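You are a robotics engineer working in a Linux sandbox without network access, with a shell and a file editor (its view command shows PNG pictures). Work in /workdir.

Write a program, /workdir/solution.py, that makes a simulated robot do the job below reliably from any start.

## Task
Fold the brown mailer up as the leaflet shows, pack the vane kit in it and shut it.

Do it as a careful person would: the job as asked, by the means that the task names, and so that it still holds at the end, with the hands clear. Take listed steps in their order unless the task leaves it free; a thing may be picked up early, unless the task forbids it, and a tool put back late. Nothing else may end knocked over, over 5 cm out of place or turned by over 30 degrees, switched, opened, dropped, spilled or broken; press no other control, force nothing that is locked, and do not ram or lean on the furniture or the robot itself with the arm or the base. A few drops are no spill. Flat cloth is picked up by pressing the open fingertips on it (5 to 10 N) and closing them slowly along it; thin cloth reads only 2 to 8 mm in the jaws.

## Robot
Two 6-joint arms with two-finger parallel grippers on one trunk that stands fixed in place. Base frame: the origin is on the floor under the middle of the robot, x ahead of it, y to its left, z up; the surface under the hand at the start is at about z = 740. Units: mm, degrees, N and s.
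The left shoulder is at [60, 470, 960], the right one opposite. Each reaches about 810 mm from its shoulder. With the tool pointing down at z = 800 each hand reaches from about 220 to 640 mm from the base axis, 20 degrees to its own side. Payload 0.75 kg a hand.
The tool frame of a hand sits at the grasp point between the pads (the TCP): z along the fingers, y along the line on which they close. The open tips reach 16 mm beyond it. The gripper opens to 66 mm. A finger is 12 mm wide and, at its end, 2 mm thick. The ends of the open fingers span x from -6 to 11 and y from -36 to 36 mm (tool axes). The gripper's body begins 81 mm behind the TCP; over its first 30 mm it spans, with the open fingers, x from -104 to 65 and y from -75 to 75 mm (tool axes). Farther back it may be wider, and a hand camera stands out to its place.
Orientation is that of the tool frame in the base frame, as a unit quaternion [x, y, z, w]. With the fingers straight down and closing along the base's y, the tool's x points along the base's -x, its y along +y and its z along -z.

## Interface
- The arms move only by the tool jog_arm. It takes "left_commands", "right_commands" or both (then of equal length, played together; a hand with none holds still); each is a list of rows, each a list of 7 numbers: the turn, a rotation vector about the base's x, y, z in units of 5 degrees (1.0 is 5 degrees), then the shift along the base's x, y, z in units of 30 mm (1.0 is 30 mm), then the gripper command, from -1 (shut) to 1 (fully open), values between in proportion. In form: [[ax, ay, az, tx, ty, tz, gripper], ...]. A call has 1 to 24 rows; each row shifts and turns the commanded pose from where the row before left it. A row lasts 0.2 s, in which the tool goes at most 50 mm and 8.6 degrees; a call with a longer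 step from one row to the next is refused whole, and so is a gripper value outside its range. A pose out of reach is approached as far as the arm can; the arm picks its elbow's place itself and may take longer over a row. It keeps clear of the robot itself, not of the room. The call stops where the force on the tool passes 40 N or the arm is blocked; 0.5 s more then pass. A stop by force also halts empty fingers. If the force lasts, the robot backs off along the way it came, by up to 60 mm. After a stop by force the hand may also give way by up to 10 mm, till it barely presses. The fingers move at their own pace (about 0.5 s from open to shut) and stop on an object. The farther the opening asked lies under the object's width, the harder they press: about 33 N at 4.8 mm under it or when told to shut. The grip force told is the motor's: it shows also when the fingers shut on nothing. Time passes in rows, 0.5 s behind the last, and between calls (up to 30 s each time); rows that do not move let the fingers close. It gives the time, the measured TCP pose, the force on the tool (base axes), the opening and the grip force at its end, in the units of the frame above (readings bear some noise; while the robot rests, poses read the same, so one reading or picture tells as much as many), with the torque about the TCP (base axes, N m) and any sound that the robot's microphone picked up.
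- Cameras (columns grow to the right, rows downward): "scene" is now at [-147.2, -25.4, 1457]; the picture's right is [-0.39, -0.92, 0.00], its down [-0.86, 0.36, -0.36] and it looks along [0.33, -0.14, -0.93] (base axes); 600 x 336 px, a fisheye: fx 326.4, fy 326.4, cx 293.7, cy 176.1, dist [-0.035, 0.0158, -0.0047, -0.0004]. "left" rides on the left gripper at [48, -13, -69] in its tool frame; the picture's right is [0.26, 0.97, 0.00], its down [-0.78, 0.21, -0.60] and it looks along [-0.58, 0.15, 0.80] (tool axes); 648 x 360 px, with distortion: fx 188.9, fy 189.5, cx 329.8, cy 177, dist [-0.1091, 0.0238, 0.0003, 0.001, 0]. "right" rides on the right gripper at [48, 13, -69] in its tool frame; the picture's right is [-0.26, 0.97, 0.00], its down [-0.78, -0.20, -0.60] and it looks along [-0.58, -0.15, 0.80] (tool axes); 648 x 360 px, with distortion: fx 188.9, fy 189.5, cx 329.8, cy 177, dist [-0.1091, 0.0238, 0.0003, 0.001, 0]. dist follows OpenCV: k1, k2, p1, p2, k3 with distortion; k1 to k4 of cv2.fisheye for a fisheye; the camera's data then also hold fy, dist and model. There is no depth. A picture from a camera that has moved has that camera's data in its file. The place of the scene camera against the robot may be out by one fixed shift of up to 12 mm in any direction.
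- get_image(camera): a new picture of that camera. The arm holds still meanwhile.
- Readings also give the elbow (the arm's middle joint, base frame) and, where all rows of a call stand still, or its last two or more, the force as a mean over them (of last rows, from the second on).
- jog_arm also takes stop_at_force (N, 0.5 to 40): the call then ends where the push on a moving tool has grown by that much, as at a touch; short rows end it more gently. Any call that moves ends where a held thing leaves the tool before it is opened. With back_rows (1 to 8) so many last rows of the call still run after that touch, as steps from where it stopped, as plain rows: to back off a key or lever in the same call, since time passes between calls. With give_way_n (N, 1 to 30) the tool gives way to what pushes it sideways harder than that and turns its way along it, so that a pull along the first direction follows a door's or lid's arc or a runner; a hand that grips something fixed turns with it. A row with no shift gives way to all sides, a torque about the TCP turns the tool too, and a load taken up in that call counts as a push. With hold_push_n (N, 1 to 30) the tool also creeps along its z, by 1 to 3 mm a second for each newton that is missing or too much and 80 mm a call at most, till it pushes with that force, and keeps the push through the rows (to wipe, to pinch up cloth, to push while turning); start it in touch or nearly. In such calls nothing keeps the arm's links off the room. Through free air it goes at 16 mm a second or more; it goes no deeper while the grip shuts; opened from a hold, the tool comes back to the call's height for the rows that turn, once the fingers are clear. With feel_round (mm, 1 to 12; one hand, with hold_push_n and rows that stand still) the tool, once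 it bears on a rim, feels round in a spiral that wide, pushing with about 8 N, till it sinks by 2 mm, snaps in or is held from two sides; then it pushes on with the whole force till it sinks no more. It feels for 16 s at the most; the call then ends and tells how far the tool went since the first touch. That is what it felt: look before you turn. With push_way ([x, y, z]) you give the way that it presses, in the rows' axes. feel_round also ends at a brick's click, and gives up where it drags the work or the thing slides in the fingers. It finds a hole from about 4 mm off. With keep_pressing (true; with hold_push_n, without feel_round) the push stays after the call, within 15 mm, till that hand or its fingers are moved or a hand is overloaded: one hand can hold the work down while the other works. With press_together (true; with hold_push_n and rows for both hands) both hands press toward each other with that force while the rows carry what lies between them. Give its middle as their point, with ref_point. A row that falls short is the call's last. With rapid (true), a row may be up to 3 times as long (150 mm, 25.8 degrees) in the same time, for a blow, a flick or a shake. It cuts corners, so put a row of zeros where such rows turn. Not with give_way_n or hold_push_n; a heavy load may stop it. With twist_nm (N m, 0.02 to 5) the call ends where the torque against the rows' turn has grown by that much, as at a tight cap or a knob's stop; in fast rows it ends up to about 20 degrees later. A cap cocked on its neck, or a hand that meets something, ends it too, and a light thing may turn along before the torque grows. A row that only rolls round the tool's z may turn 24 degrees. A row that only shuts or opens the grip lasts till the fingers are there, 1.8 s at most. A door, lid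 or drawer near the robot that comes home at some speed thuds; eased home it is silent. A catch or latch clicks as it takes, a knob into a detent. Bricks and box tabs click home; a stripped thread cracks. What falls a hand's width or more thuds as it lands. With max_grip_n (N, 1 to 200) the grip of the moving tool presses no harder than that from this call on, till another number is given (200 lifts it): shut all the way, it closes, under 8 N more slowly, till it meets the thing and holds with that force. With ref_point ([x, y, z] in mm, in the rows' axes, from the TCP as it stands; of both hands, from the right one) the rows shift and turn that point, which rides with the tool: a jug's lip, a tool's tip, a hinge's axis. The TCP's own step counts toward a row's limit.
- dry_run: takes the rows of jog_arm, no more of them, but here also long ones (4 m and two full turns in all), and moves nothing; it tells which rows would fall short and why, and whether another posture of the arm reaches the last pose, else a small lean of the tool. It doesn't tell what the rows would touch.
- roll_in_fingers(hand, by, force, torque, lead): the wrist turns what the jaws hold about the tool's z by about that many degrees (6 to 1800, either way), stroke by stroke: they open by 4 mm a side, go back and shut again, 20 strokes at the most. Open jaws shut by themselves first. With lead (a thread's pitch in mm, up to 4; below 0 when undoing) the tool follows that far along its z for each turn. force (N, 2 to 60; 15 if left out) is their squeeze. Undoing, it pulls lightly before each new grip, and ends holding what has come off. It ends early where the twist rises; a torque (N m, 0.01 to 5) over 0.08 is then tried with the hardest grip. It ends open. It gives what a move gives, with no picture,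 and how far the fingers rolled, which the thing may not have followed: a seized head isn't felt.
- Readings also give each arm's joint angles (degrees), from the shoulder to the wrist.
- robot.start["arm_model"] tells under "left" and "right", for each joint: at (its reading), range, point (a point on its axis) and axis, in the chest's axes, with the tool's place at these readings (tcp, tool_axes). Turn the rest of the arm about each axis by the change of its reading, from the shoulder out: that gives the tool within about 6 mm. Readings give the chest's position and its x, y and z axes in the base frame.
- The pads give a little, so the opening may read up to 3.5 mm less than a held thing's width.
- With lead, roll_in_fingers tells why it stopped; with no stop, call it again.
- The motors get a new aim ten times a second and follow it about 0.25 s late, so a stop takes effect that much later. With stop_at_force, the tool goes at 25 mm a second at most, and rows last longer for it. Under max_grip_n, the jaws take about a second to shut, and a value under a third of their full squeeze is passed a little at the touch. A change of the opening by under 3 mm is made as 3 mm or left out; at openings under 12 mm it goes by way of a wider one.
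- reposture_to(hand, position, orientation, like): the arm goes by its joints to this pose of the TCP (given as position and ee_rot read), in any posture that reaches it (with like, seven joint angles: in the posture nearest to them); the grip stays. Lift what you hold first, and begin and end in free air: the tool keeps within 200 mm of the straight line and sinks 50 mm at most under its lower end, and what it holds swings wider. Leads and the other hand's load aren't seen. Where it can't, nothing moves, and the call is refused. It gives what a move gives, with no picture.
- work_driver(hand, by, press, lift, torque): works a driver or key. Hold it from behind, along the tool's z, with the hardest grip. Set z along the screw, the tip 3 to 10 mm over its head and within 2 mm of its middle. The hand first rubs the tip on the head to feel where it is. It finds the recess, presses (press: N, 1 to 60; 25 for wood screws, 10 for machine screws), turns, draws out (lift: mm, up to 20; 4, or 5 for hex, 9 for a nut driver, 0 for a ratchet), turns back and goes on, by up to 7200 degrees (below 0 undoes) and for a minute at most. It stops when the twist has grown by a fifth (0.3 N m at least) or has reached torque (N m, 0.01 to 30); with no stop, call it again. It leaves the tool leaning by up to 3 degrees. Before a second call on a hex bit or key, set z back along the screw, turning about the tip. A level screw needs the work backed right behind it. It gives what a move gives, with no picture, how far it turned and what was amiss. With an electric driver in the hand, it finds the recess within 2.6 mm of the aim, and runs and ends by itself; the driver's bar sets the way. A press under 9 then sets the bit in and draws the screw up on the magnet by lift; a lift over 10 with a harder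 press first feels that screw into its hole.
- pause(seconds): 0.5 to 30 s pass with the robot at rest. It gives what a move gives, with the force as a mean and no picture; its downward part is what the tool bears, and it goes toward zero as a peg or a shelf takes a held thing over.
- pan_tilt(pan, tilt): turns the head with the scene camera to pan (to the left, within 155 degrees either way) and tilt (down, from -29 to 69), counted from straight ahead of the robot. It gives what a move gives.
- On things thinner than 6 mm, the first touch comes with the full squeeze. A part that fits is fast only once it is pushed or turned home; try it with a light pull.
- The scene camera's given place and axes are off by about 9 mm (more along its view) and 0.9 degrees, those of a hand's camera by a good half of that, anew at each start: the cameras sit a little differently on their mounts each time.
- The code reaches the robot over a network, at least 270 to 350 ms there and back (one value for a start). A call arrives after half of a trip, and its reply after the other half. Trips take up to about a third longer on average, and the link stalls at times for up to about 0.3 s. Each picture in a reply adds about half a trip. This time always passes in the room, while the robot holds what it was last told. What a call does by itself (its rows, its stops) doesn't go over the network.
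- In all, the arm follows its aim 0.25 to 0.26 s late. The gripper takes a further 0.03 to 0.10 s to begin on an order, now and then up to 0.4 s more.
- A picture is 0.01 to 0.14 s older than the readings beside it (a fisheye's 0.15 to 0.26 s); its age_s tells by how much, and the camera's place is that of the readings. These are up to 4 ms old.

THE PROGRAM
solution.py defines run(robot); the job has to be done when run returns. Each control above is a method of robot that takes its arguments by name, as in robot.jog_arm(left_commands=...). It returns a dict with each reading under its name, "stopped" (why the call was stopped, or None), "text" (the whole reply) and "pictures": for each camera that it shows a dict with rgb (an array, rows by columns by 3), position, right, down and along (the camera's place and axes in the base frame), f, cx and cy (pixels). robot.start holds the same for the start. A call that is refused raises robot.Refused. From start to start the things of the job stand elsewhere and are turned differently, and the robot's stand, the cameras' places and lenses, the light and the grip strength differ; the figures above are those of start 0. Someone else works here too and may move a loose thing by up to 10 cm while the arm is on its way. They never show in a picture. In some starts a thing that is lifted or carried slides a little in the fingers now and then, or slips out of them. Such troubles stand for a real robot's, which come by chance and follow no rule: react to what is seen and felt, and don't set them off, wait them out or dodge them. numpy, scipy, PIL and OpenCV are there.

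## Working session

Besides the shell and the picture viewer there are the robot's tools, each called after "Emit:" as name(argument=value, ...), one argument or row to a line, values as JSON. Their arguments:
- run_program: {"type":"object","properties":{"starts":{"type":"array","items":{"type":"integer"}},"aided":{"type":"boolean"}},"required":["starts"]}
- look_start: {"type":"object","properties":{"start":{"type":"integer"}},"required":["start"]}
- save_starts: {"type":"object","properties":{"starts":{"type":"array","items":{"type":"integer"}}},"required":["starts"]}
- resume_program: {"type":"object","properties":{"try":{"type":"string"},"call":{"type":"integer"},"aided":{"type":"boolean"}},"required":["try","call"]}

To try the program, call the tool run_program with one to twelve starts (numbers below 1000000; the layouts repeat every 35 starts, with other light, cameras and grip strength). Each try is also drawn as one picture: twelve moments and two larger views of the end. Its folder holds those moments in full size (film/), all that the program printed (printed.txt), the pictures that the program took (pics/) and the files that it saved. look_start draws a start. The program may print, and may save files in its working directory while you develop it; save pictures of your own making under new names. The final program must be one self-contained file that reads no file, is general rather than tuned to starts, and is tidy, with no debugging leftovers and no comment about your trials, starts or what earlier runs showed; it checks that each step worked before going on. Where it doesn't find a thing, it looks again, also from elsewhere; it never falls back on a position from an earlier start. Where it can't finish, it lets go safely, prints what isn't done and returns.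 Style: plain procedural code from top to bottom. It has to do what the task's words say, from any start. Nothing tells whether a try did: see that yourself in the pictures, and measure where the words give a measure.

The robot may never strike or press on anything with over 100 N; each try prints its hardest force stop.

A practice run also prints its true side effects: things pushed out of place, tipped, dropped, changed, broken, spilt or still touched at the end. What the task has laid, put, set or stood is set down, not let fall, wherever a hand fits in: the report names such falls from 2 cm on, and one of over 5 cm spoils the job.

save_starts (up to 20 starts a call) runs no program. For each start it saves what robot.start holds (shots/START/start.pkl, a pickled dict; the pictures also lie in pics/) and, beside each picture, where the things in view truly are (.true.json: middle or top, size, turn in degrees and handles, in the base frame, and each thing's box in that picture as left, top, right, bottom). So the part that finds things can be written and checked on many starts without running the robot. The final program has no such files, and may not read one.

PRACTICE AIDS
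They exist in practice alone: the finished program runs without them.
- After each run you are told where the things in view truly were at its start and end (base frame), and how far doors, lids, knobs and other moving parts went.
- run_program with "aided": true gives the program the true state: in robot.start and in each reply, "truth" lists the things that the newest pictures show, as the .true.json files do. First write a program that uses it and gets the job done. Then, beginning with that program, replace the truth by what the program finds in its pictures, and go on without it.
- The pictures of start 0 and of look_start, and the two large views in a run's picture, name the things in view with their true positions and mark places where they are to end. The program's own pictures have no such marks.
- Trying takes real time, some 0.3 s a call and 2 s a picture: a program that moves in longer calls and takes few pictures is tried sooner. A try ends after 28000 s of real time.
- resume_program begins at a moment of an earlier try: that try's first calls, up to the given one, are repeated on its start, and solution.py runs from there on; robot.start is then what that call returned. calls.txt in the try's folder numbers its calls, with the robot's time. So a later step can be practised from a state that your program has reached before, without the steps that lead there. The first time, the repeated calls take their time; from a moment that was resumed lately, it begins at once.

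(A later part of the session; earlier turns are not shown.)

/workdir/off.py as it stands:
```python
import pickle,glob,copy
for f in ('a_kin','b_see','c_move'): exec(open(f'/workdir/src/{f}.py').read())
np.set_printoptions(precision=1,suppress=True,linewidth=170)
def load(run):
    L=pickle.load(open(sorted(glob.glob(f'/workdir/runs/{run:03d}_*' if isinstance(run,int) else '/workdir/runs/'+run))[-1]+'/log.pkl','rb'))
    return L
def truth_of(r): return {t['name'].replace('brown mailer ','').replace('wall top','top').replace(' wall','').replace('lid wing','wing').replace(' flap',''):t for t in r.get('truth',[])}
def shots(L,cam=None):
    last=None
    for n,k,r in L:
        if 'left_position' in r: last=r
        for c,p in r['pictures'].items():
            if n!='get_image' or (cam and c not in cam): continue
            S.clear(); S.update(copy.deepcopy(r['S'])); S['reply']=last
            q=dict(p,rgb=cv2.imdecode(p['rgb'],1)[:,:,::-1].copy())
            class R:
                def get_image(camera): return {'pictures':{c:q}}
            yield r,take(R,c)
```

```bash
cd /workdir && cat sm.py && cat fake.py && cat f4.py && cat f2.py && cat all.py e25.py
```

```text
"""python3 sm.py RUN            -> one line per step
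   python3 sm.py RUN a b names  -> one line per call"""
import sys
from off import *
AB={'front':'F','back':'B','lid':'L','tuck':'T'}
ab=lambda n: AB.get(n) or ''.join(w[0] for w in n.split())
def runs(a):
    return sorted(glob.glob(f'/workdir/runs/{int(a):03d}_*' if a.isdigit() else f'/workdir/runs/{int(a.split("_")[0]):03d}_start{a.split("_")[1]}'))
def mm(T):
    m=T.get('brown mailer'); return 'M%.0f,%.0f,%.0f'%(*m['centre'][:2],m['yaw'])+(f"/{m['tilt']:.0f}" if m['tilt'] else '') if m else ''
for d in runs(sys.argv[1]):
    L=pickle.load(open(d+'/log.pkl','rb')); T={}; shown={}; print('==',d.split('/')[-1]); line=''; low=1
    for n,k,r in L:
        T|=truth_of(r); i=r.get('n',0)
        if len(sys.argv)>2:
            if int(sys.argv[2])<=i<=int(sys.argv[3]):
                names=sys.argv[4].split(',') if len(sys.argv)>4 else []
                now=truth_of(r)
                s=f"{i} {' '.join(r['where'][-2:])} "+' '.join(f"{ab(x)}{now[x]['now']:.0f}" for x in CREASES if ab(x) in names and x in now)+' '+mm(now)
                if 'K' in names and 'vane kit' in now: t=now['vane kit']; s+=' K%.0f,%.0f,%.0f,%.0f/%.0f'%(*t['centre'],t['yaw'],t['tilt'])
                if n=='get_image': s+=f" {k['camera']} est{r['after']['x'][PLACE]} "+' '.join(f"{ab(x)}{r['after']['x'][ANGLES][j]:.0f}" for j,x in enumerate(CREASES) if ab(x) in names)
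                elif 'left_position' in r:
                    S.clear(); S.update(r['S']); S['reply']=r
                    for h in HANDS:
                        if h+'_commands' in k or h[0].upper()+'H' in names:
                            o,R=mailer_pose(); p=tip_pose(h).place
                            s+=f" {h[0]}{np.round(R.T@(p-o)).astype(int)} lag{np.round(R.T@(p-goal_pose(h).place)).astype(int)} F{np.round(R.T@r[h+'_ft_force']).astype(int)} w{r[h+'_gripper_width']}"
                s+=' '+' '.join(r.get('marks',[]))+' '.join(l for l in r.get('text','').splitlines() if 'heard' in l)+(' STOP '+r['stopped'][:50] if r.get('stopped') else '')
                print(re.sub(r' +',' ',s).replace('[ ','['))
            continue
        for m in r.get('marks',[]):
            if m[0]=='X': print('   ',i,m[1:])
            elif m[0] not in '>T': low=min(low,float(m))
        if r.get('stopped'): line+=f" !{i}:{r['where'][-1]}:{r['stopped'][:22]}"
        for l in r.get('text','').splitlines():
            if 'heard' in l: line+=f' ({i} {l[7:]})'
        for m in r.get('marks',[])+(['>end'] if r is L[-1][2] else []):
            if m[0]=='T': line+=f' [{i} {m[8:60]}]'
            if m[0]=='>':
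                ch={x:T[x]['now'] for x in CREASES if x in T and abs(T[x]['now']-shown.get(x,0))>=3}; shown|=ch
                if line: print(line,'->',' '.join(f'{ab(x)}{v:.0f}' for x,v in ch.items()),mm(T),f's{low:.2f}' if low<0.7 else '')
                line=f"{i} "+re.sub(r"[>(),']",'',m).strip(); low=1
    if len(sys.argv)==2: print(line,L[-1][2].get('time_s'))
"""python3 fake.py eN.py [x0]: plays main() on a perfect robot, and lists the tightest spots per function."""
import sys,glob
from clear import *
import clear
G=clear.__dict__
for f in sorted(glob.glob('/workdir/src/[d-y]_*.py')): exec(compile(open(f).read(),'SRC','exec'),G)
exec(open(sys.argv[1]).read(),G)
globals().update({k:v for k,v in G.items() if k not in globals()})
worst={}
def place():
    f=sys._getframe(); out=[]
    while f:
        if f.f_code.co_filename=='SRC': out.append(f'{f.f_code.co_name}:{f.f_lineno-f.f_code.co_firstlineno}')
        f=f.f_back
    return ' '.join(out[::-1][-2:])
def note(k,v,what=''):
    if v<worst.get(k,(1e9,))[0]: worst[k]=(v,what+'@'+place())
def inspect(moving):
    C={h:cloud(goal_pose(h),S['grip'][h]) for h in HANDS}
    M=mailer_cloud(dict(zip(CREASES,S['x'][ANGLES])),4.)
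    M={n:v for n,v in M.items() if v[:,2].max()>746}
    g=gaps({k:v[::2] for k,v in C['left'].items()},C['right'],40) if np.linalg.norm(goal_pose('left').place-goal_pose('right').place)<350 else []
    if g: note('hands',g[0][0],g[0][1]+'/'+g[0][2])
    for h in moving:
        q=S['goal'][h]; p,_=forward(h,q)
        note(h[0]+'.joint',min(175-abs(q[3]),175-abs(q[5]),126-q[4],q[4]+105,3*(70-q[1]),2*(q[2]-2)),str(q.round().astype(int)))
        note(h[0]+'.sing',abs(q[4])*1.5)
        for k,v in C[h].items():
            note(h[0]+'.chest',chest(v)+15,k)
            if k not in('tip','finger'): note(h[0]+'.table',v[:,2].min()-742+5,k)
        g=gaps({k:v[::2] for k,v in C[h].items() if k not in('tip','finger')},M,20)
        if g: note(h[0]+'.box',g[0][0]+5,g[0][1]+'/'+g[0][2])
def go(robot,left=None,right=None,step=25.,rest=0,**o):
    paths={h:[goal_pose(h)]+list(p) for h,p in zip(HANDS,(left,right)) if p}
    for i in range(1,max(len(p) for p in paths.values())):
        legs={h:(p[min(i,len(p))-1],p[min(i,len(p)-1)]) for h,p in paths.items()}
        n=1+int(max(max(np.linalg.norm(b.place-a.place)/20,np.linalg.norm(rotvec(b.axes@a.axes.T))/8) for a,b in legs.values()))
        for t in np.arange(1,n+1)/n:
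            for h,(a,b) in legs.items():
                want=between(a,b,t); S['goal'][h]=joints_for(h,want,S['goal'][h]); S['push'][h]=b.push
                if np.linalg.norm(goal_pose(h).place-want.place)>1: note(h[0]+'.reach',-1)
                if b.grip is not None: S['grip'][h]=b.grip if a.grip is None else a.grip+(b.grip-a.grip)*t
            inspect(paths)
    S['reply']=dict(S['reply'])
    for h in paths: S['reply'][h+'_gripper_force']=0; S['reply'][h+'_ft_force']=-S['push'][h]*1.8; S['reply'][h+'_gripper_width']=max(33*(1+S['grip'][h]),G.get('WIDTH',0))
def reposture(robot,hand,q):
    a=S['goal'][hand].copy()
    for t in np.linspace(0,1,12): S['goal'][hand]=a+(q-a)*t; inspect([hand])
    worst.pop(hand[0]+'.sing',None)
def say(robot,msg='',names=(),hand=None):
    s=' | '.join(f'{k}={v:.0f}:{w}' for k,(v,w) in worst.items() if v<(30 if k=='hands' else G.get('LIM',15)))
    if s: print(f'{msg[:20]:12s}',s)
    worst.clear()
def setup(place=None,**ang):
    for h in HANDS: S['goal'][h]=joints_for(h,home(h))
    S['x'][PLACE]=place if place is not None else eval(sys.argv[2]) if len(sys.argv)>2 else WORK_PLACE
    for k,v in ang.items():
        k=k.replace('_',' ')
        for c in CREASES:
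            if c==k or c.endswith(' '+k) and k not in('front','back'): expect(c,v,1)
nop=lambda *a,**k: 1.0
class R:
    truth={}; n=0
    def __getattr__(s,n): return lambda **k: S['reply']
G.update(setup=setup,local=nop,look_for_kit=lambda r:np.array([476,-335,-155.]),find_kit=lambda *a:np.array([476,-335,-155.]),find_mount=nop,go=go,reposture=reposture,say=say,take=nop,track=nop,find_bend=nop,feel=nop,bear_down=nop,settle=nop,joints=lambda h:S['goal'][h],print=lambda *a:0,show=print)
G['main'](R()); say(None,'end')
WIDTH=2.5
def main(robot):
    global survey, square_up, pry_edge, is_packed, look, width
    def survey(robot,*a): go_home(robot)
    square_up=lambda r:0
    for d in ((0,0,0),(-8,6,4),(8,-6,-4),(-8,-6,-4),(8,6,4)):
        setup(FIRST_PLACE+d,front=0); width=lambda h:61
        break_front(robot); say(robot,'front'); show(S['goal']['left'])
        grasp_wall(robot, 'left', 'front', 60, [taken_along(p, SECOND_PLACE) for p in tipping()]); say(robot,'grasp'); show(S['goal']['left'])
WIDTH=2.5
def main(robot):
    global survey, square_up, pry_edge, is_packed, look
    def survey(robot,*a): go_home(robot)
    square_up=lambda r:0
    p0=pry_edge
    pry_edge=lambda r,d:(p0(r,d),True)[1]
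    setup(FIRST_PLACE); calibrate(robot); say(robot,'cal')
    raise_front(robot); say(robot,'front')
    raise_back(robot); say(robot,'back')
    for h in HANDS[::-1]: fold_ears(robot,h); say(robot,'ears '+h)
    for h in HANDS: roll_side(robot,h); say(robot,'side '+h)
    for n in ('outer','top','inner'): expect('left '+n,55,1)
    roll_side(robot,'left'); say(robot,'retake')
    for h in HANDS:
        try: seat_tabs(robot,h)
        except Trouble: say(robot,'tabs '+h)
    r=[True,False]; is_packed=lambda k:r.pop()
    pack_kit(robot); say(robot,'kit')
    for h in HANDS[::-1]: fold_wing(robot,h); say(robot,'wing '+h)
    shut_lid(robot); say(robot,'lid')
def main(robot): job(robot)
pinch0=pinch_side
def pinch_side(robot,hand):
    if 'exp' in S['done']: return pinch0(robot,hand)
    S['done'].add('exp')
    names=[f'{hand} {part}' for part in ('outer', 'top', 'inner')]
    way=roll_way(hand)
    def st(): T=robot.truth; return f"{T[names[1]]['now']:.0f}/{T[names[2]]['now']:.0f} w{width(hand)} g{S['reply'][hand+'_gripper_force']:.0f} z{local(hand)[2]:.0f} F{S['reply'][hand+'_ft_force'][2]:.0f}"
    for G,P in ((7,14),(10,22),(14,26)):
        move(robot,hand,way[-1:],step=4,rest=2,max_grip_n=200); s=f'G{G} P{P}: '+st()
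        move(robot,hand,way[-1:],rest=1,max_grip_n=G); s+=' | '+st()
        move(robot,hand,[way[-1]._replace(push=-P*UP)],step=4); s+=' | '+st()
        robot.mark('X'+s)
        if S['clicks']: break
        move(robot,hand,[way[-1]._replace(push=-3*UP)],step=4,max_grip_n=200)
        move(robot,hand,[way[-1]._replace(push=8*UP)],step=4)
        move(robot,hand,[way[-1]._replace(grip=grip_for(14))],step=4,rest=1)
    pinch0(robot,hand)
def main(robot): job(robot)
```

```bash
cd /workdir && python3 sm.py 74_36 && python3 sm.py 74_36 392 440 F,B,L,T,lw,rw,lt,rt
```

```text
== 074_start36
0 get_ready ->  M340,-5,-141 s0.10
87 raise_front -> F87 B34 lfe-11 rfe-11 M374,-5,-89 
149 raise_back -> B87 lbe-12 rbe-10 M374,-4,-89 
175 fold_ears right -> B83 rfe90 rbe90 M378,-5,-88 s0.68
197 fold_ears left -> lfe90 lbe91 M384,-10,-91 s0.61
    244 G7 P14: 70/110 w8.4 g22 z23 F-2 | 70/110 w8.4 g22 z23 F-3 | 70/110 w8.4 g22 z24 F11
    250 G10 P22: 69/111 w8.2 g29 z25 F0 | 69/111 w8.7 g9 z25 F1 | 80/101 w9.0 g11 z23 F14
    256 G14 P26: 80/100 w8.4 g29 z28 F-0 | 80/100 w8.7 g16 z28 F0 | 80/100 w9.1 g14 z23 F20
221 roll_side left (251 click, click) -> B88 lo90 lt79 li100 M370,5,-89 s0.69
270 roll_side right [300 the right side wall has sprung open] -> F91 ro51 rt54 ri40 M368,5,-90 
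302 roll_side right (316 click, click) -> ro90 rt81 ri98 M368,3,-90 
327 seat_tabs left ->  M368,3,-90 
328 seat_tabs right ->  M368,3,-90 
329 pack_kit ->  M371,-1,-88 
359 fold_wing right -> rw91 M370,2,-88 s0.66
375 fold_wing left -> lw92 M365,0,-88 s0.58
392 shut_lid -> B91 L51 T61 M400,-178,-58 s0.03
441 end 934.2
== 074_start36
392 fold_wing:19 F90 B89 L-0 T0 lt79 lw92 rt81 rw91 M365,0,-88 r[28 52 215] lag[0 -1 -8] F[-5 6 0] w30.0 >shut_lid ()
393 survey:2 go_home:5 F90 B89 L-0 T0 lt79 lw92 rt81 rw91 M365,0,-88 l[-133 44 141] lag[0 -1 0] F[2 3 -2] w40.1 r[28 52 218] lag[0 0 -5] F[-4 4 0] w30.0 
394 go_home:6 travel:13 F90 L-0 T0 lt79 lw92 rt81 rw91 M365,0,-88 l[-311 -30 233] lag[-1 0 3] F[1 4 0] w66.0 r[308 -50 236] lag[-1 1 6] F[-2 3 0] w66.0 
395 shut_lid:1 survey:6 F90 L-0 T0 lt79 lw92 rt81 rw91 M365,0,-88 scene est[372.8 -2.6 -88.3] F93 B87 L-15 T-12 lt85 lw91 rt97 rw91 0.87 0.84
396 steady:5 travel:13 F90 B89 L-0 T0 lt79 lw92 rt81 rw91 M365,0,-88 l[-119 -3 100] lag[-1 2 1] F[0 1 1] w60.0 
397 steady:6 look:3 F90 B89 L-0 T0 lt79 lw92 rt81 rw91 M365,0,-88 left est[372.5 -1.7 -88.2] F92 B87 L3 T-2 lt85 lw92 rt95 rw93 0.91
398 shut_lid:3 steady:7 F90 B89 L-0 T0 lt79 lw92 rt81 rw91 M365,0,-88 l[-81 -3 75] lag[2 2 2] F[-2 -3 2] w60.0 
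399 steady:8 settle:8 F90 B89 L-0 T0 lt79 lw92 rt81 rw91 M365,0,-88 l[-82 -5 73] lag[1 0 0] F[1 1 0] w60.0 
400 steady:8 settle:8 F90 B89 L-0 T0 lt79 lw92 rt81 rw91 M365,0,-88 l[-83 -6 72] lag[0 -1 -1] F[2 0 0] w60.0 
401 steady:9 press:2 F90 B89 L-0 T0 lt79 lw92 rt81 rw91 M365,0,-88 l[-83 -6 71] lag[0 -1 0] F[1 0 2] w60.0 
402 steady:9 press:3 F90 B89 L-0 T0 lt79 lw92 rt81 rw91 M365,0,-88 l[-84 -6 60] lag[-1 -1 -1] F[-1 -3 11] w60.0 
403 steady:9 press:8 F90 B89 L-0 T0 lt79 lw92 rt81 rw91 M365,0,-88 l[-83 -5 60] lag[0 0 -1] F[-7 -6 21] w59.7 
404 bend_tuck:3 travel:13 F90 B90 L-0 T0 lt79 lw92 rt81 rw91 M365,-1,-88 r[-20 52 232] lag[-1 -1 2] F[6 -5 -2] w44.0 
405 bend_tuck:4 look:3 F90 B90 L-0 T0 lt79 lw92 rt81 rw91 M365,-1,-88 right est[371.8 -3.6 -88.5] F92 B87 L3 T-1 lt85 lw91 rt94 rw93 0.90
406 shut_lid:5 bend_tuck:6 F90 B90 L-0 T0 lt79 lw92 rt81 rw91 M365,-1,-88 r[-18 49 175] lag[1 0 0] F[8 -7 -2] w35.0 
407 shut_lid:5 bend_tuck:8 F90 B90 L3 T-0 lt79 lw92 rt81 rw91 M366,-1,-88 r[-18 50 175] lag[1 2 0] F[8 -5 0] w1.9 
408 shut_lid:5 bend_tuck:10 F90 B86 L-43 T126 lt79 lw92 rt81 rw91 M368,-2,-86 r[-18 113 126] lag[1 1 3] F[8 -4 5] w1.9 
409 bend_tuck:11 wait:1 F90 B86 L-43 T126 lt79 lw92 rt81 rw91 M369,-2,-86 
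410 shut_lid:5 bend_tuck:15 F90 B90 L-11 T75 lt79 lw92 rt81 rw91 M369,-2,-86 r[-18 57 161] lag[1 0 -1] F[-7 3 1] w1.9 
411 shut_lid:5 bend_tuck:16 F90 B90 L-18 T75 lt79 lw92 rt81 rw91 M369,-3,-86 r[-17 56 161] lag[2 -1 -1] F[0 0 0] w23.9 
412 shut_lid:5 bend_tuck:17 F90 B90 L-18 T75 lt79 lw92 rt81 rw91 M369,-3,-86 r[-19 17 174] lag[0 -2 -7] F[-5 2 -2] w23.9 
413 lower_lid:2 travel:13 F90 B90 L-18 T75 lt79 lw92 rt81 rw91 M369,-3,-86 r[-16 21 202] lag[-1 -1 -5] F[-6 6 1] w65.9 
414 lower_lid:3 look:3 F90 B90 L-18 T75 lt79 lw92 rt81 rw91 M369,-3,-86 right est[374.4 -5. -87.2] F92 B87 L-14 T73 lt85 lw91 rt94 rw93 0.93
415 shut_lid:6 lower_lid:5 F90 B90 L-18 T75 lt79 lw92 rt81 rw91 M369,-3,-86 r[-16 55 129] lag[-1 0 0] F[7 -7 -2] w65.9 
416 shut_lid:6 lower_lid:8 F90 B91 L52 T75 lt79 lw92 rt81 rw91 M369,-3,-86 r[-14 -37 101] lag[1 1 -2] F[0 2 5] w65.9 
417 shut_lid:6 lower_lid:10 F90 B91 L52 T74 lt79 lw92 rt81 rw91 M369,-3,-86 r[-16 -29 101] lag[-1 -1 1] F[5 -4 2] w49.9 
418 shut_lid:6 lower_lid:10 F90 B91 L56 T89 lt79 lw92 rt81 rw91 M369,-3,-86 r[-15 -28 90] lag[0 -2 -3] F[-5 3 2] w44.3 
419 shut_lid:6 lower_lid:10 F90 B91 L62 T102 lt79 lw92 rt81 rw91 M369,-3,-86 r[-15 -27 81] lag[0 -3 -5] F[-5 1 1] w38.5 
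420 shut_lid:6 lower_lid:10 F91 B91 L62 T105 lt79 lw92 rt81 rw91 M369,-3,-86 r[-15 -27 78] lag[0 2 4] F[1 -1 19] w39.2 
421 shut_lid:6 lower_lid:10 F90 B91 L63 T104 lt79 lw92 rt81 rw91 M369,-3,-86 r[-17 -26 80] lag[-2 6 12] F[11 -5 18] w37.8 
422 shut_lid:6 lower_lid:10 F88 B92 L62 T99 lt79 lw92 rt81 rw91 M369,-3,-86 r[-17 -31 77] lag[-2 14 10] F[3 4 13] w61.8 
423 shut_lid:6 lower_lid:10 F88 B92 L62 T99 lt79 lw92 rt81 rw91 M369,-3,-86 r[-17 -32 80] lag[-2 18 17] F[4 5 16] w62.0 
424 lower_lid:11 press:2 F89 B91 L65 T78 lt79 lw92 rt81 rw91 M367,-3,-87 r[-18 -38 80] lag[-3 12 15] F[-2 5 1] w60.7 
425 lower_lid:11 press:3 F91 B92 L85 T56 lt79 lw92 rt81 rw91 M367,-3,-87 r[-16 -48 58] lag[-1 3 2] F[-2 2 11] w60.6 
426 lower_lid:12 wait:1 F91 B92 L86 T52 lt79 lw92 rt81 rw91 M367,-3,-87 
427 lower_lid:13 lift_off:3 F91 B91 L80 T60 lt79 lw92 rt81 rw91 M367,-3,-87 r[-10 -53 66] lag[1 -1 -4] F[-4 3 -1] w60.3 
428 lower_lid:13 lift_off:4 F91 B91 L65 T60 lt79 lw92 rt81 rw91 M367,-3,-87 r[-1 -55 88] lag[2 -2 -6] F[-4 4 -2] w60.3 
429 shut_lid:7 lift_off:3 F91 B91 L65 T60 lt79 lw92 rt81 rw91 M367,-3,-87 l[-100 -7 65] lag[0 -2 -3] F[2 3 -3] w60.0 
430 shut_lid:7 lift_off:4 F91 B91 L65 T60 lt79 lw92 rt81 rw91 M367,-3,-87 l[-140 -7 117] lag[-1 -3 -2] F[2 3 -2] w60.0 
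431 shut_lid:8 go_home:5 F91 B91 L65 T60 lt79 lw92 rt81 rw91 M367,-3,-87 l[-142 -6 129] lag[-2 -1 -1] F[2 2 -3] w60.0 
432 go_home:6 travel:13 F91 B91 L65 T60 lt79 lw92 rt81 rw91 M367,-3,-87 l[-317 -31 230] lag[0 -2 0] F[2 4 1] w66.0 
433 see_lid:2 travel:13 F91 B91 L84 T61 lt79 lw91 rt81 rw91 M402,-167,-55 r[208 3 64] lag[-2 3 4] F[-3 4 0] w66.0 
434 shut_lid:11 see_lid:3 F91 B91 L84 T61 lt79 lw91 rt81 rw91 M402,-167,-55 right est[374.4 -5. -87.2] F92 B87 L96 T88 lt85 lw91 rt94 rw93 0.03
435 draw_back:12 F91 B91 L84 T61 lt79 lw91 rt81 rw91 M402,-167,-55 r[209 3 64] lag[-1 3 4] F[-3 4 1] w66.0 
436 draw_back:14 lift_off:3 F91 B91 L80 T61 lt79 lw91 rt81 rw91 M400,-174,-56 r[217 0 71] lag[-1 0 -1] F[-3 5 -2] w66.0 
437 draw_back:14 lift_off:4 F91 B91 L51 T61 lt79 lw91 rt81 rw91 M400,-178,-58 r[238 2 118] lag[-1 2 2] F[0 -1 -3] w66.0 
438 draw_back:16 go_home:5 F91 B91 L51 T61 lt79 lw91 rt81 rw91 M400,-178,-58 r[239 2 130] lag[0 2 0] F[0 -1 -3] w66.0 
439 go_home:6 travel:13 F91 B91 L51 T61 lt79 lw91 rt81 rw91 M400,-178,-58 r[303 -58 232] lag[1 2 2] F[-2 3 1] w66.0 
440 draw_back:18 reposture:3 F91 B91 L51 T61 lt79 lw91 rt81 rw91 M400,-178,-58 
```

```bash
cd /workdir && ls runs/074_start36 runs/074_start36/film && ls shots | head -3 && cat ov.py | head -40 && cat off.py && cat clear.py
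```

```text
runs/074_start36:
calls.txt
film
film.png
log.pkl
pics
printed.txt
solution.py

runs/074_start36/film:
00_0s.png
01_71s.png
02_129s.png
03_225s.png
04_365s.png
05_452s.png
06_533s.png
07_639s.png
08_700s.png
09_756s.png
10_831s.png
11_934s.png
0
1
10
import sys
from off import *
L=load(int(sys.argv[1])); ns=[int(a) for a in sys.argv[2].split(',')]; ims=[]
for r,pic in shots(L):
    if r['n'] in ns:
        im=cv2.imdecode(r['pictures'][pic['name']]['rgb'],1); k=2 if len(ns)<3 else 1
        im=cv2.resize(im,None,fx=k,fy=k,interpolation=cv2.INTER_CUBIC)
        for x,col in ((S['x'],(0,0,255)),(r['after']['x'],(0,200,0))):
            for u in silhouette(pic,x)[2]: cv2.circle(im,tuple(np.round((u+.5)*k-.5).astype(int).tolist()),k-1,col,-1)
        M=np.zeros((360*k,648*k,3),np.uint8); M[:im.shape[0],:im.shape[1]]=im; ims.append(M)
if len(ims)>2:
    ims+=[ims[0]*0]*(len(ims)%2); ims=[np.hstack(ims[i:i+2]) for i in range(0,len(ims),2)]
cv2.imwrite('v/m.png',np.vstack(ims))
import pickle,glob,copy
for f in ('a_kin','b_see','c_move'): exec(open(f'/workdir/src/{f}.py').read())
np.set_printoptions(precision=1,suppress=True,linewidth=170)
def load(run):
    L=pickle.load(open(sorted(glob.glob(f'/workdir/runs/{run:03d}_*' if isinstance(run,int) else '/workdir/runs/'+run))[-1]+'/log.pkl','rb'))
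    return L
def truth_of(r): return {t['name'].replace('brown mailer ','').replace('wall top','top').replace(' wall','').replace('lid wing','wing').replace(' flap',''):t for t in r.get('truth',[])}
def shots(L,cam=None):
    last=None
    for n,k,r in L:
        if 'left_position' in r: last=r
        for c,p in r['pictures'].items():
            if n!='get_image' or (cam and c not in cam): continue
            S.clear(); S.update(copy.deepcopy(r['S'])); S['reply']=last
            q=dict(p,rgb=cv2.imdecode(p['rgb'],1)[:,:,::-1].copy())
            class R:
                def get_image(camera): return {'pictures':{c:q}}
            yield r,take(R,c)
for f in ('a_kin','b_see','c_move'): exec(open(f'/workdir/src/{f}.py').read())
from scipy.spatial import cKDTree
import pickle
np.set_printoptions(precision=0,suppress=True,linewidth=170)
def boot():
    class R: start=pickle.load(open('/workdir/shots/9/start.pkl','rb'))
    globals()['reposture']=lambda r,h,q: rest_where_it_is(h)
    start_state(R); S['x'][PLACE]=[320,0,-90]
def loft(a,b,step=4.):
    # a,b: (x0,x1,y0,y1,z)
    a,b=np.array(a,float),np.array(b,float); P=[]
    n=int(abs(a[4]-b[4])/step)+2
    for i,t in enumerate(np.linspace(0,1,n)):
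        x0,x1,y0,y1,z=a+(b-a)*t
        X,Y=np.meshgrid(np.linspace(x0,x1,int(abs(x1-x0)/step)+2),np.linspace(y0,y1,int(abs(y1-y0)/step)+2))
        m=np.ones(X.shape,bool)
        if 0<i<n-1: m[1:-1,1:-1]=False
        P.append(np.c_[X[m],Y[m],np.full(m.sum(),z)])
    return np.concatenate(P)
def box(x0,x1,y0,y1,z0,z1,step=6): return loft((x0,x1,y0,y1,z0),(x0,x1,y0,y1,z1),step)
BODY={'rail':box(-35,35,-75,75,-81,-115),'motor':box(-30,30,-35,35,-115,-215),'cam':box(35,66,-28,28,-66,-105),'d405':box(-104,-35,-23,23,-95,-150)}
_c={}
def parts(w):
    w=round(w)
    if w not in _c:
        h=w/2; f=np.r_[loft((-1.8,8.4,h,h+2,16),(-23,21,h+4,h+28,-48),3),loft((-23,21,h+4,h+28,-48),(-30,30,h,h+30,-81))]
        f=np.r_[f,f*[1,-1,1]]
        _c[w]=dict(tip=f[f[:,2]>-5],finger=f[f[:,2]<=-5],**BODY)
    return _c[w]
def cloud(pose,grip):
    w=33*(1+grip); return {k:(v-TIP)@pose.axes.T+pose.place for k,v in parts(w).items()}
def mailer_cloud(ang,step=3.):
    a=np.zeros(16)
    for k,v in ang.items():
        for i,c in enumerate(CREASES):
            if c==k or c.endswith(' '+k) and k not in('front','back'): a[i]=v
    fr=panel_frames(a,S['lying']); o,M=mailer_pose(); out={}
    for n,(_,_,_,ol) in PANELS.items():
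        if n not in _c:
            ol=np.array(ol,np.float32); lo,hi=ol.min(0),ol.max(0)
            G=np.stack(np.meshgrid(np.linspace(lo[0],hi[0],int((hi[0]-lo[0])/step)+2),np.linspace(lo[1],hi[1],int((hi[1]-lo[1])/step)+2)),-1).reshape(-1,2)
            _c[n]=np.array([[*g,1.35] for g in G if cv2.pointPolygonTest(ol,(float(g[0]),float(g[1])),True)>-0.5])
        R,t=fr[n]; out[n]=(_c[n]@R.T+t)@M.T+o
    return out
def gaps(A,B,lim=10):
    r=[]
    for n,b in B.items():
        T=cKDTree(b)
        for k,a in A.items():
            d=T.query(a,distance_upper_bound=lim)[0].min()
            if d<lim: r.append((round(d),k,n))
    return sorted(r)
def chest(v): return (v[:,0]-np.clip(195-(v[:,2]-850)*0.3,165,195)).min()
def okq(hand,pose):
    q=joints_for(hand,pose); p,_=forward(hand,q)
    return not(np.linalg.norm(p+pose.axes@TIP-pose.place)>1 or q[1]>64 or q[2]<20 or abs(q[3])>160 or abs(q[5])>160 or q[4]<12 or q[4]>120)
def search(hand,cands,grip,angs,others=(),top=6,skip=()):
    T=cKDTree(np.concatenate([v for a in angs for n,v in mailer_cloud(a).items() if n not in skip and v[:,2].max()>748]+[v for o in others for v in cloud(*o).values()]))
    r=[]
    for c in cands:
        pose=at(*c)
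        if not okq(hand,pose): continue
        C=cloud(pose,grip); v=np.concatenate([x[::3] for k,x in C.items() if k!='tip'])
        r.append((round(min(T.query(np.r_[v,C['tip'][::3]],distance_upper_bound=30)[0].min(),chest(v)-5,v[:,2].min()-735,30)),c))
    r.sort(key=lambda t:-t[0])
    for d,c in r[:top]: print(d,c,joints_for(hand,at(*c)))
def check(tag,hand,pose,grip,angs=(),other=None,lim=8):
    q=joints_for(hand,pose); C=cloud(pose,grip); s=''
    p,_=forward(hand,q)
    if np.linalg.norm(p+pose.axes@TIP-pose.place)>1 or q[1]>68 or q[2]<8 or abs(q[3])>165 or abs(q[5])>165 or q[4]<12 or q[4]>120: s+=' JOINTS!'
    for k,v in C.items():
        if k!='tip' and v[:,2].min()<745: s+=f' {k}-table {v[:,2].min()-740:.0f}'
        if chest(v)<8: s+=f' {k}-chest{chest(v):.0f}'
    for a in ([angs] if isinstance(angs,dict) else angs):
        s+=' '+' '.join(f'{k}/{n}:{d}' for d,k,n in gaps({k:v for k,v in C.items() if k!='tip'},mailer_cloud(a),lim)[:4])
    if other: s+=' | '+' '.join(f'{k}/{n}:{d}' for d,k,n in gaps(C,cloud(*other),20)[:3])
    print(tag,q,s)
def draw(items,ang,out=None):
    o,M=mailer_pose(); views=[]
    for ax in ((0,1,2,1),(0,2,1,-1),(1,2,0,1)):
        im=np.full((400,500,3),255,np.uint8); P=[];Cc=[]
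        for v in mailer_cloud(ang).values(): P.append(v);Cc+=[(190,140,80)]*len(v)
        for i,(pose,grip) in enumerate(items):
            for k,v in cloud(pose,grip).items(): P.append(v);Cc+=[[(40,40,40),(40,40,160)][i%2] if k not in('cam','d405') else (0,150,0)]*len(v)
        P=(np.concatenate(P)-o)@M
        for j in np.argsort(P[:,ax[2]]*ax[3]):
            u,v=int(250+P[j,ax[0]]),int((250 if ax[1]==1 else 350)-P[j,ax[1]])
            if 0<=u<499 and 0<=v<399: im[v:v+2,u:u+2]=Cc[j]
        views.append(im)
    return np.hstack(views)
boot()
```

```bash
cd /workdir && for s in 44 47 55; do python3 sm.py 74_$s; done; python3 sm.py 74_44 | head -3 >/dev/null; python3 - <<'E'
from off import *
for s in (36,44,47,55):
    L=load(f'074_start{s}')
    print(s,[ (r['n'],r['where'][-1]) for n,k,r in L if 'where' in r and any('break_front:1' in w or 'break_front:2' in w for w in r['where'])][:14])
E
```

```text
== 074_start44
0 get_ready ->  M346,-4,-143 
87 raise_front -> F88 B36 lfe-11 rfe-12 M374,-19,-90 
150 raise_back -> B85 lbe-8 rbe-8 M375,-20,-90 
178 fold_ears right -> rfe90 rbe90 M379,6,-89 
201 fold_ears left -> lfe92 lbe90 M385,2,-91 
    246 G7 P14: 70/110 w8.4 g23 z29 F1 | 70/110 w8.4 g23 z29 F-1 | 70/110 w8.4 g23 z29 F16
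    252 G10 P22: 71/109 w8.4 g32 z29 F-0 | 71/109 w8.6 g11 z29 F3 | 83/98 w9.0 g9 z17 F16
225 roll_side left (252 click, click) -> lo90 lt82 li97 M384,3,-90 
266 roll_side right !282:roll_side:12:stopped in row 4 (righ [297 the right side wall has sprung open] -> B88 ro51 rt56 ri44 M388,1,-88 s0.62
299 roll_side right [326 the right side wall has sprung open] -> B91 rt26 ri68 M386,7,-88 s0.55
328 roll_side right [337 the mailer is not where it was] ->  M386,11,-88 s0.43
349 roll_side right [358 the mailer is not where it was] ->  M389,13,-89 s0.40
370 end 797.5
== 074_start47
0 get_ready !57:slide:4:stopped in row 6 (left [57 stopped in row 6 (left hand): the force on the tool ] ->  M345,4,-141 s0.23
67 get_ready ->  M345,4,-141 
116 raise_front !143:break_front:21:stopped in row 14 (lef [153 the mailer is not where it was] -> F17 M373,-30,-141 s0.52
162 raise_front -> F86 B36 lfe-8 rfe-8 M375,-8,-89 
228 raise_back -> B86 lbe-10 rbe-7 M378,-5,-89 
255 fold_ears right -> rfe90 rbe90 M382,-1,-87 
278 fold_ears left -> lfe90 lbe92 M371,3,-90 s0.69
    324 G7 P14: 71/109 w8.4 g27 z26 F1 | 71/109 w8.9 g8 z26 F1 | 80/100 w9.1 g10 z26 F10
303 roll_side left (324 click, click) -> F90 lo90 lt81 li98 M368,6,-89 
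338 roll_side right !356:roll_side:12:stopped in row 4 (righ [371 the right side wall has sprung open] -> ro51 rt56 ri42 M367,4,-88 
373 roll_side right (389 click, click) -> B89 ro90 rt80 ri99 M365,4,-88 
400 seat_tabs left ->  M365,4,-88 
401 seat_tabs right ->  M365,4,-88 
402 pack_kit ->  M367,1,-86 s0.67
431 fold_wing right [444 the right wing is not in the jaws] -> rw97 M362,20,-86 s0.69
454 fold_wing right ->  M353,20,-86 s0.66
470 fold_wing left [480 the mailer is not where it was] ->  M345,21,-87 s0.51
490 fold_wing left [509 the mailer is not where it was] ->  M360,11,-90 s0.51
519 fold_wing left [522 the mailer is not where it was] ->  M360,11,-90 s0.51
529 fold_wing left [540 the left wing is not in the jaws] -> lw7 M347,11,-90 s0.57
550 end 1130.8
== 074_start55
0 get_ready ->  M358,-8,-143 s0.20
91 raise_front !119:break_front:23:stopped in row 1 (left [127 the mailer is not where it was] -> F18 M387,-43,-141 s0.49
136 raise_front -> F87 B38 lfe-9 rfe-12 M376,-25,-92 
201 raise_back -> B79 M369,-26,-96 
226 fold_ears right -> rfe92 rbe91 M383,-1,-90 
249 fold_ears left -> lfe90 lbe93 M389,-4,-92 
    294 G7 P14: 66/114 w8.0 g33 z26 F-2 | 62/117 w8.8 g8 z26 F-0 | 63/117 w8.8 g8 z26 F10
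    300 G10 P22: 61/119 w8.0 g33 z28 F-0 | 60/119 w8.4 g12 z27 F0 | 61/118 w8.4 g12 z26 F16
    306 G14 P26: 60/120 w8.0 g33 z28 F-1 | 60/120 w8.4 g14 z28 F-0 | 61/118 w8.4 g15 z27 F21
273 roll_side left [323 the left side wall has sprung open] -> lo52 lt37 li71 lbe86 M390,-2,-92 
325 roll_side left [350 the left side wall has sprung open] ->  M392,1,-92 
352 roll_side left [377 the left side wall has sprung open] ->  M392,3,-91 
379 roll_side left [405 the left side wall has sprung open] ->  M379,-8,-90 
407 end 873.8
36 [(102, 'break_front:11'), (103, 'pry_edge:6'), (104, 'pry_edge:6'), (105, 'pry_edge:10'), (106, 'pry_edge:11'), (107, 'break_front:14'), (108, 'break_front:15'), (109, 'lift_off:3'), (110, 'lift_off:4'), (111, 'go_home:5'), (112, 'travel:13'), (113, 'break_front:21'), (114, 'wait:1'), (115, 'break_front:23')]
44 [(102, 'break_front:11'), (103, 'pry_edge:6'), (104, 'pry_edge:6'), (105, 'pry_edge:10'), (106, 'pry_edge:11'), (107, 'break_front:14'), (108, 'break_front:15'), (109, 'lift_off:3'), (110, 'lift_off:4'), (111, 'go_home:5'), (112, 'travel:13'), (113, 'break_front:21'), (114, 'wait:1'), (115, 'break_front:23')]
47 [(132, 'break_front:11'), (133, 'pry_edge:6'), (134, 'pry_edge:6'), (135, 'pry_edge:10'), (136, 'pry_edge:11'), (137, 'break_front:14'), (138, 'break_front:15'), (139, 'lift_off:3'), (140, 'lift_off:4'), (141, 'go_home:5'), (142, 'travel:13'), (143, 'break_front:21'), (144, 'break_front:21'), (145, 'wait:1')]
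55 [(106, 'break_front:11'), (107, 'pry_edge:6'), (108, 'pry_edge:6'), (109, 'pry_edge:10'), (110, 'pry_edge:11'), (111, 'break_front:14'), (112, 'break_front:15'), (113, 'lift_off:3'), (114, 'lift_off:4'), (115, 'go_home:5'), (116, 'travel:13'), (117, 'break_front:21'), (118, 'wait:1'), (119, 'break_front:23')]
```

```bash
cd /workdir && python3 sm.py 74_47 136 147 F; python3 sm.py 74_55 110 120 F;  python3 sm.py 74_36 106 117 F
```

```text
== 074_start47
136 break_front:13 pry_edge:11 F0 M345,3,-140 r[46 -76 0] lag[0 2 -1] F[7 4 27] w59.9 
137 raise_front:5 break_front:14 F11 M345,3,-140 l[-44 -81 31] lag[0 0 -1] F[1 -4 2] w65.9 r[46 -77 5] lag[0 1 0] F[-6 -8 18] w59.3 
138 raise_front:5 break_front:15 F35 M347,-2,-142 l[-44 -86 27] lag[0 -1 -2] F[1 1 -7] w2.3 r[46 -76 9] lag[0 1 0] F[-5 -3 17] w65.4 
139 break_front:19 lift_off:3 F33 M349,-4,-142/2 r[53 -72 13] lag[7 2 -11] F[-3 -1 -2] w65.9 
140 break_front:19 lift_off:4 F32 M349,-4,-142/2 r[44 -63 95] lag[-2 1 -2] F[-1 -1 -2] w65.9 
141 break_front:20 go_home:5 F32 M350,-4,-142/3 r[45 -63 127] lag[-1 1 -3] F[1 0 -3] w65.9 
142 go_home:6 travel:13 F31 M351,-5,-142/3 r[211 223 235] lag[0 -1 5] F[-5 1 1] w65.9 
143 raise_front:5 break_front:21 F17 M373,-30,-141 l[-43 -59 28] lag[0 -9 -15] F[-1 0 0] w0.0 STOP stopped in row 14 (left hand): the held thing left
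144 raise_front:5 break_front:21 F17 M373,-30,-141 l[-43 -54 33] lag[0 -5 -10] F[0 -5 -1] w0.0 
145 break_front:22 wait:1 F17 M373,-30,-141 
146 raise_front:5 break_front:23 F17 M373,-30,-141 l[-41 -73 46] lag[3 6 11] F[0 3 -3] w0.0 
147 raise_front:5 break_front:24 F17 M373,-30,-141 l[-43 -64 54] lag[1 5 11] F[1 1 -2] w30.0 
== 074_start55
110 break_front:13 pry_edge:11 F0 M357,-7,-143 r[47 -77 0] lag[1 0 -1] F[3 2 26] w60.8 
111 raise_front:5 break_front:14 F10 M357,-7,-143 l[-44 -82 31] lag[0 -2 -2] F[0 -3 1] w66.0 r[47 -77 5] lag[1 0 -1] F[-4 -7 18] w60.4 
112 raise_front:5 break_front:15 F35 M359,-13,-146 l[-45 -85 27] lag[-1 0 -2] F[-2 -2 -4] w2.4 r[47 -75 8] lag[1 2 -1] F[-4 -3 19] w65.6 
113 break_front:19 lift_off:3 F34 M360,-15,-146/1 r[48 -72 15] lag[2 2 -8] F[-5 -2 -3] w66.0 
114 break_front:19 lift_off:4 F33 M360,-15,-146/1 r[48 -62 90] lag[2 1 -8] F[0 0 -2] w66.0 
115 break_front:20 go_home:5 F33 M361,-16,-145/2 r[46 -62 126] lag[0 1 -4] F[0 0 -3] w66.0 
116 go_home:6 travel:13 F32 M361,-16,-145/2 r[204 222 234] lag[-1 -2 4] F[-4 1 0] w66.0 
117 raise_front:5 break_front:21 F39 M384,-39,-141 l[-43 -53 34] lag[1 -5 -10] F[0 -7 3] w6.8 
118 break_front:22 wait:1 F24 M387,-44,-142 
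119 raise_front:5 break_front:23 F21 M387,-44,-142 l[-42 -57 23] lag[2 22 -12] F[-1 -3 -1] w0.0 STOP stopped in row 1 (left hand): the held thing left 
120 raise_front:5 break_front:23 F18 M387,-43,-141 l[-43 -74 46] lag[1 5 11] F[-1 4 -4] w0.0 
== 074_start36
106 break_front:13 pry_edge:11 F0 M339,-3,-141 r[47 -78 0] lag[1 0 -1] F[-3 -3 24] w59.2 
107 raise_front:5 break_front:14 F10 M339,-3,-141 l[-41 -82 31] lag[3 -2 -2] F[0 -8 6] w65.7 r[47 -77 5] lag[1 0 -1] F[-4 -5 17] w58.9 
108 raise_front:5 break_front:15 F36 M341,-9,-144 l[-42 -86 27] lag[2 -1 -2] F[-2 0 -5] w2.5 r[46 -76 8] lag[0 1 -1] F[-2 -2 19] w65.3 
109 break_front:19 lift_off:3 F34 M342,-10,-143/2 r[49 -74 16] lag[3 0 -7] F[-4 -3 -3] w65.8 
110 break_front:19 lift_off:4 F34 M343,-11,-143/2 r[48 -64 91] lag[2 0 -7] F[1 0 -2] w65.8 
111 break_front:20 go_home:5 F33 M343,-11,-143/2 r[48 -62 125] lag[2 2 -5] F[1 0 -3] w65.8 
112 go_home:6 travel:13 F33 M343,-12,-143/3 r[198 225 234] lag[-2 0 4] F[-4 0 0] w65.8 
113 raise_front:5 break_front:21 F81 M349,-16,-141 l[-42 -50 46] lag[3 -1 2] F[1 -6 16] w4.5 
114 break_front:22 wait:1 F83 M349,-16,-141 
115 raise_front:5 break_front:23 F50 M341,-11,-142 l[-41 -79 36] lag[3 0 1] F[0 3 -2] w2.3 
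116 raise_front:5 break_front:24 F45 M342,-11,-142 l[-42 -70 43] lag[2 0 0] F[-1 0 -2] w30.2 
117 break_front:25 lift_off:3 F45 M342,-12,-142 l[-45 -81 52] lag[3 -2 -3] F[0 3 -4] w30.2 
```

```bash
cd /workdir && python3 sm.py 74_36 234 243 F,B,lo,lt,li,lfe,lbe; python3 sm.py 74_36 282 297 F,B,ro,rt,ri,rfe,rbe;  python3 sm.py 74_36 310 318 F,B,ro,rt,ri,rfe,rbe; python3 sm.py 74_47 352 361 F,B,ro,rt,ri,rfe,rbe
```

```text
== 074_start36
234 raise_side:5 look:3 F90 B82 lo0 lt-0 li0 lfe90 M372,2,-90 left est[383. -2.2 -90.1] F88 B85 lo2 lt-2 li-2 lfe93 lbe91 0.69
235 roll_side:9 raise_side:7 F90 B82 lo0 lt-0 li0 lfe90 M368,2,-89/9 l[-236 -1 11] lag[-1 -1 -2] F[0 -3 2] w0.0 r[40 -57 38] lag[0 0 0] F[-3 2 0] w1.9 
236 roll_side:9 raise_side:9 F90 B82 lo0 lt-0 li0 lfe90 lbe91 M369,1,-89/9 l[-186 2 12] lag[-2 2 -1] F[-4 -2 3] w0.0 
237 roll_side:9 raise_side:10 F90 B82 lo2 lt1 li1 lfe90 lbe91 M369,0,-89/9 l[-185 2 18] lag[-1 0 -1] F[1 3 -3] w0.0 
238 roll_side:9 raise_side:11 F91 B82 lo31 lt10 li9 lfe90 lbe91 M370,1,-90 l[-168 6 55] lag[-3 0 -1] F[0 3 -4] w0.0 r[36 -56 30] lag[2 1 0] F[9 -4 16] w1.9 
239 roll_side:9 raise_side:12 F91 B82 lo90 lt74 li18 lfe92 lbe90 M370,2,-90 l[-73 14 48] lag[-1 2 13] F[-3 -1 4] w48.7 
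240 roll_side:9 raise_side:12 F91 B83 lo90 lt85 li36 lfe90 lbe90 M370,2,-90 l[-73 12 36] lag[-1 0 0] F[-3 -1 4] w45.6 
241 roll_side:12 F91 B84 lo90 lt91 li70 lfe90 lbe89 M371,2,-90 l[-80 11 22] lag[0 -2 -2] F[-3 -2 3] w24.0 
242 roll_side:15 pinch_side:7 F90 B84 lo90 lt70 li110 lfe90 lbe90 M371,2,-90 l[-86 11 23] lag[0 -2 -2] F[5 1 -2] w8.4 
243 roll_side:15 pinch_side:8 F90 B84 lo90 lt70 li110 lfe90 lbe90 M371,2,-90 l[-86 11 23] lag[-1 -2 -2] F[5 1 -3] w8.4 
== 074_start36
282 roll_side:9 raise_side:10 F90 B88 ro1 rt0 ri0 rfe90 rbe90 M371,6,-90/10 r[185 4 18] lag[1 1 -1] F[-1 3 -4] w0.0 
283 roll_side:9 raise_side:11 F91 B88 ro32 rt10 ri9 rfe90 rbe90 M370,6,-90 l[-36 -51 27] lag[-2 -1 -2] F[-2 -2 9] w1.9 r[167 8 55] lag[2 2 -1] F[-1 3 -3] w0.0 
284 roll_side:9 raise_side:12 F91 B88 ro90 rt76 ri11 rfe90 rbe90 M371,7,-89 r[72 15 47] lag[0 2 12] F[4 -1 4] w49.9 
285 roll_side:9 raise_side:12 F91 B88 ro90 rt99 ri11 rfe90 rbe90 M371,7,-89 r[71 13 36] lag[-1 0 0] F[4 -1 4] w46.9 
286 roll_side:12 F91 B88 ro90 rt99 ri53 rfe90 rbe90 M373,8,-88 r[79 16 27] lag[-1 4 3] F[4 0 4] w24.2 
287 pinch_side:1 pinch_side:3 F91 B88 ro89 rt92 ri70 rfe89 rbe90 M372,8,-88 r[83 15 26] lag[-2 3 1] F[-6 3 -1] w17.7 
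288 pinch_side:1 pinch_side:5 F91 B88 ro89 rt91 ri71 rfe89 rbe90 M372,7,-88 r[83 15 26] lag[-2 2 1] F[-4 3 -2] w18.1 
289 pinch_side:1 pinch_side:6 F91 B88 ro89 rt91 ri71 rfe89 rbe90 M372,7,-88 r[84 15 26] lag[-1 2 1] F[-8 8 19] w18.0 
290 pinch_side:1 pinch_side:5 F91 B88 ro89 rt91 ri71 rfe89 rbe90 M371,6,-89 r[85 12 26] lag[0 0 1] F[-2 1 -2] w18.3 
291 pinch_side:1 pinch_side:6 F91 B88 ro89 rt91 ri71 rfe89 rbe90 M371,5,-89 r[85 13 26] lag[0 0 1] F[-4 2 15] w18.3 
292 pinch_side:1 pinch_side:7 F91 B88 ro89 rt95 ri66 rfe89 rbe89 M370,4,-90 r[90 7 16] lag[4 -6 -9] F[-3 2 7] w34.4 
293 pinch_side:1 pinch_side:8 F91 ro51 rt54 ri40 rfe89 rbe89 M370,4,-90 r[84 13 88] lag[-1 1 -2] F[-1 1 -3] w34.0 
294 roll_side:16 let_go:1 F91 ro51 rt54 ri40 rfe89 rbe89 M368,5,-90 l[-36 -53 28] lag[0 -1 -1] F[3 2 -3] w25.9 
295 roll_side:16 let_go:2 F91 ro51 rt54 ri40 rfe89 rbe89 M368,5,-90 l[-69 -51 72] lag[1 2 0] F[3 3 -3] w25.9 
296 survey:2 go_home:5 ro51 rt54 ri40 rfe89 rbe89 M368,5,-90 l[-71 -52 130] lag[-1 1 0] F[-1 0 -3] w25.9 r[85 13 127] lag[0 0 -3] F[1 0 -3] w34.0 
297 go_home:6 travel:10 F91 B88 ri40 rfe89 M368,5,-90 r[353 111 302] lag[-2 2 2] F[0 1 -3] w34.0 
== 074_start36
310 retake_side:3 travel:13 F91 B88 ro51 rt54 ri40 rfe89 rbe89 M368,5,-90 r[175 11 85] lag[2 -2 -2] F[4 -2 2] w66.0 
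311 retake_side:4 look:3 F91 B88 ro51 rt54 ri40 rfe89 rbe89 M368,5,-90 right est[374.9 -1.5 -91.1] F90 B87 ro52 rt48 ri46 rfe93 rbe90 0.78
312 roll_side:11 retake_side:5 F91 B88 ro80 rt70 ri52 rfe89 rbe89 M369,4,-90 r[73 15 35] lag[1 3 0] F[4 -2 3] w47.5 
313 roll_side:12 F91 B88 ro89 rt96 ri62 rfe89 rbe90 M369,5,-90 r[80 14 23] lag[0 2 -1] F[4 -1 2] w24.4 
314 pinch_side:1 pinch_side:3 F91 B87 ro90 rt72 ri108 rfe90 rbe90 M370,5,-89 r[85 15 25] lag[0 3 0] F[-3 3 -2] w8.4 
315 pinch_side:1 pinch_side:5 F91 B88 ro90 rt72 ri108 rfe90 rbe90 M370,5,-89 r[85 15 25] lag[0 3 0] F[-3 1 -5] w8.7 
316 pinch_side:1 pinch_side:6 F91 B88 ro90 rt81 ri100 rfe90 rbe89 M369,4,-90 r[87 15 24] lag[1 2 -1] F[-8 7 16] w8.9 heard: click, click
317 pinch_side:1 pinch_side:5 F91 B89 ro90 rt81 ri100 rfe90 rbe90 M369,4,-90 r[87 12 23] lag[1 0 -2] F[-1 -1 -6] w9.0 
318 pinch_side:1 pinch_side:6 F91 B89 ro90 rt81 ri100 rfe90 rbe90 M368,3,-90 r[87 12 23] lag[2 0 -2] F[0 1 8] w9.0 
== 074_start47
352 roll_side:9 raise_side:10 F91 B88 ro1 rt1 ri0 rfe90 rbe90 M366,7,-89/10 r[183 1 19] lag[-1 -2 -1] F[-2 2 -3] w0.0 
353 roll_side:9 raise_side:11 F91 B88 ro31 rt10 ri9 rfe90 rbe90 M366,7,-89 l[-39 -49 27] lag[-3 -1 -2] F[-5 -3 9] w1.7 r[165 5 53] lag[0 -1 -3] F[-2 4 -5] w0.0 
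354 roll_side:9 raise_side:12 F91 B88 ro90 rt67 ri13 rfe90 rbe90 M367,7,-88 r[70 16 53] lag[-2 3 18] F[3 -2 2] w48.3 
355 roll_side:9 raise_side:12 F91 B88 ro90 rt97 ri11 rfe90 rbe90 M367,7,-88 r[69 14 40] lag[-3 2 4] F[4 -1 4] w45.2 
356 roll_side:12 F91 B88 ro90 rt99 ri50 rfe90 rbe90 M367,7,-88 r[76 14 30] lag[-4 2 6] F[-1 0 1] w24.1 STOP stopped in row 4 (right hand): the held thing left
357 roll_side:12 F91 B88 ro90 rt99 ri49 rfe90 rbe90 M368,8,-88 r[75 16 31] lag[-5 3 7] F[2 0 0] w24.3 
358 pinch_side:1 pinch_side:3 F91 B88 ro89 rt90 ri73 rfe89 rbe90 M368,7,-88/1 r[80 14 33] lag[-5 2 8] F[-6 2 -3] w15.8 
359 pinch_side:1 pinch_side:5 F91 B88 ro89 rt90 ri74 rfe89 rbe90 M368,7,-88/1 r[81 14 33] lag[-5 2 8] F[-4 2 -2] w16.1 
360 pinch_side:1 pinch_side:6 F91 B88 ro89 rt90 ri74 rfe89 rbe90 M367,6,-89 r[81 13 31] lag[-4 0 6] F[-6 0 17] w16.1 
361 pinch_side:1 pinch_side:5 F91 B88 ro89 rt90 ri74 rfe89 rbe90 M366,6,-89 r[82 12 31] lag[-3 0 6] F[-2 -1 -3] w16.5 
```

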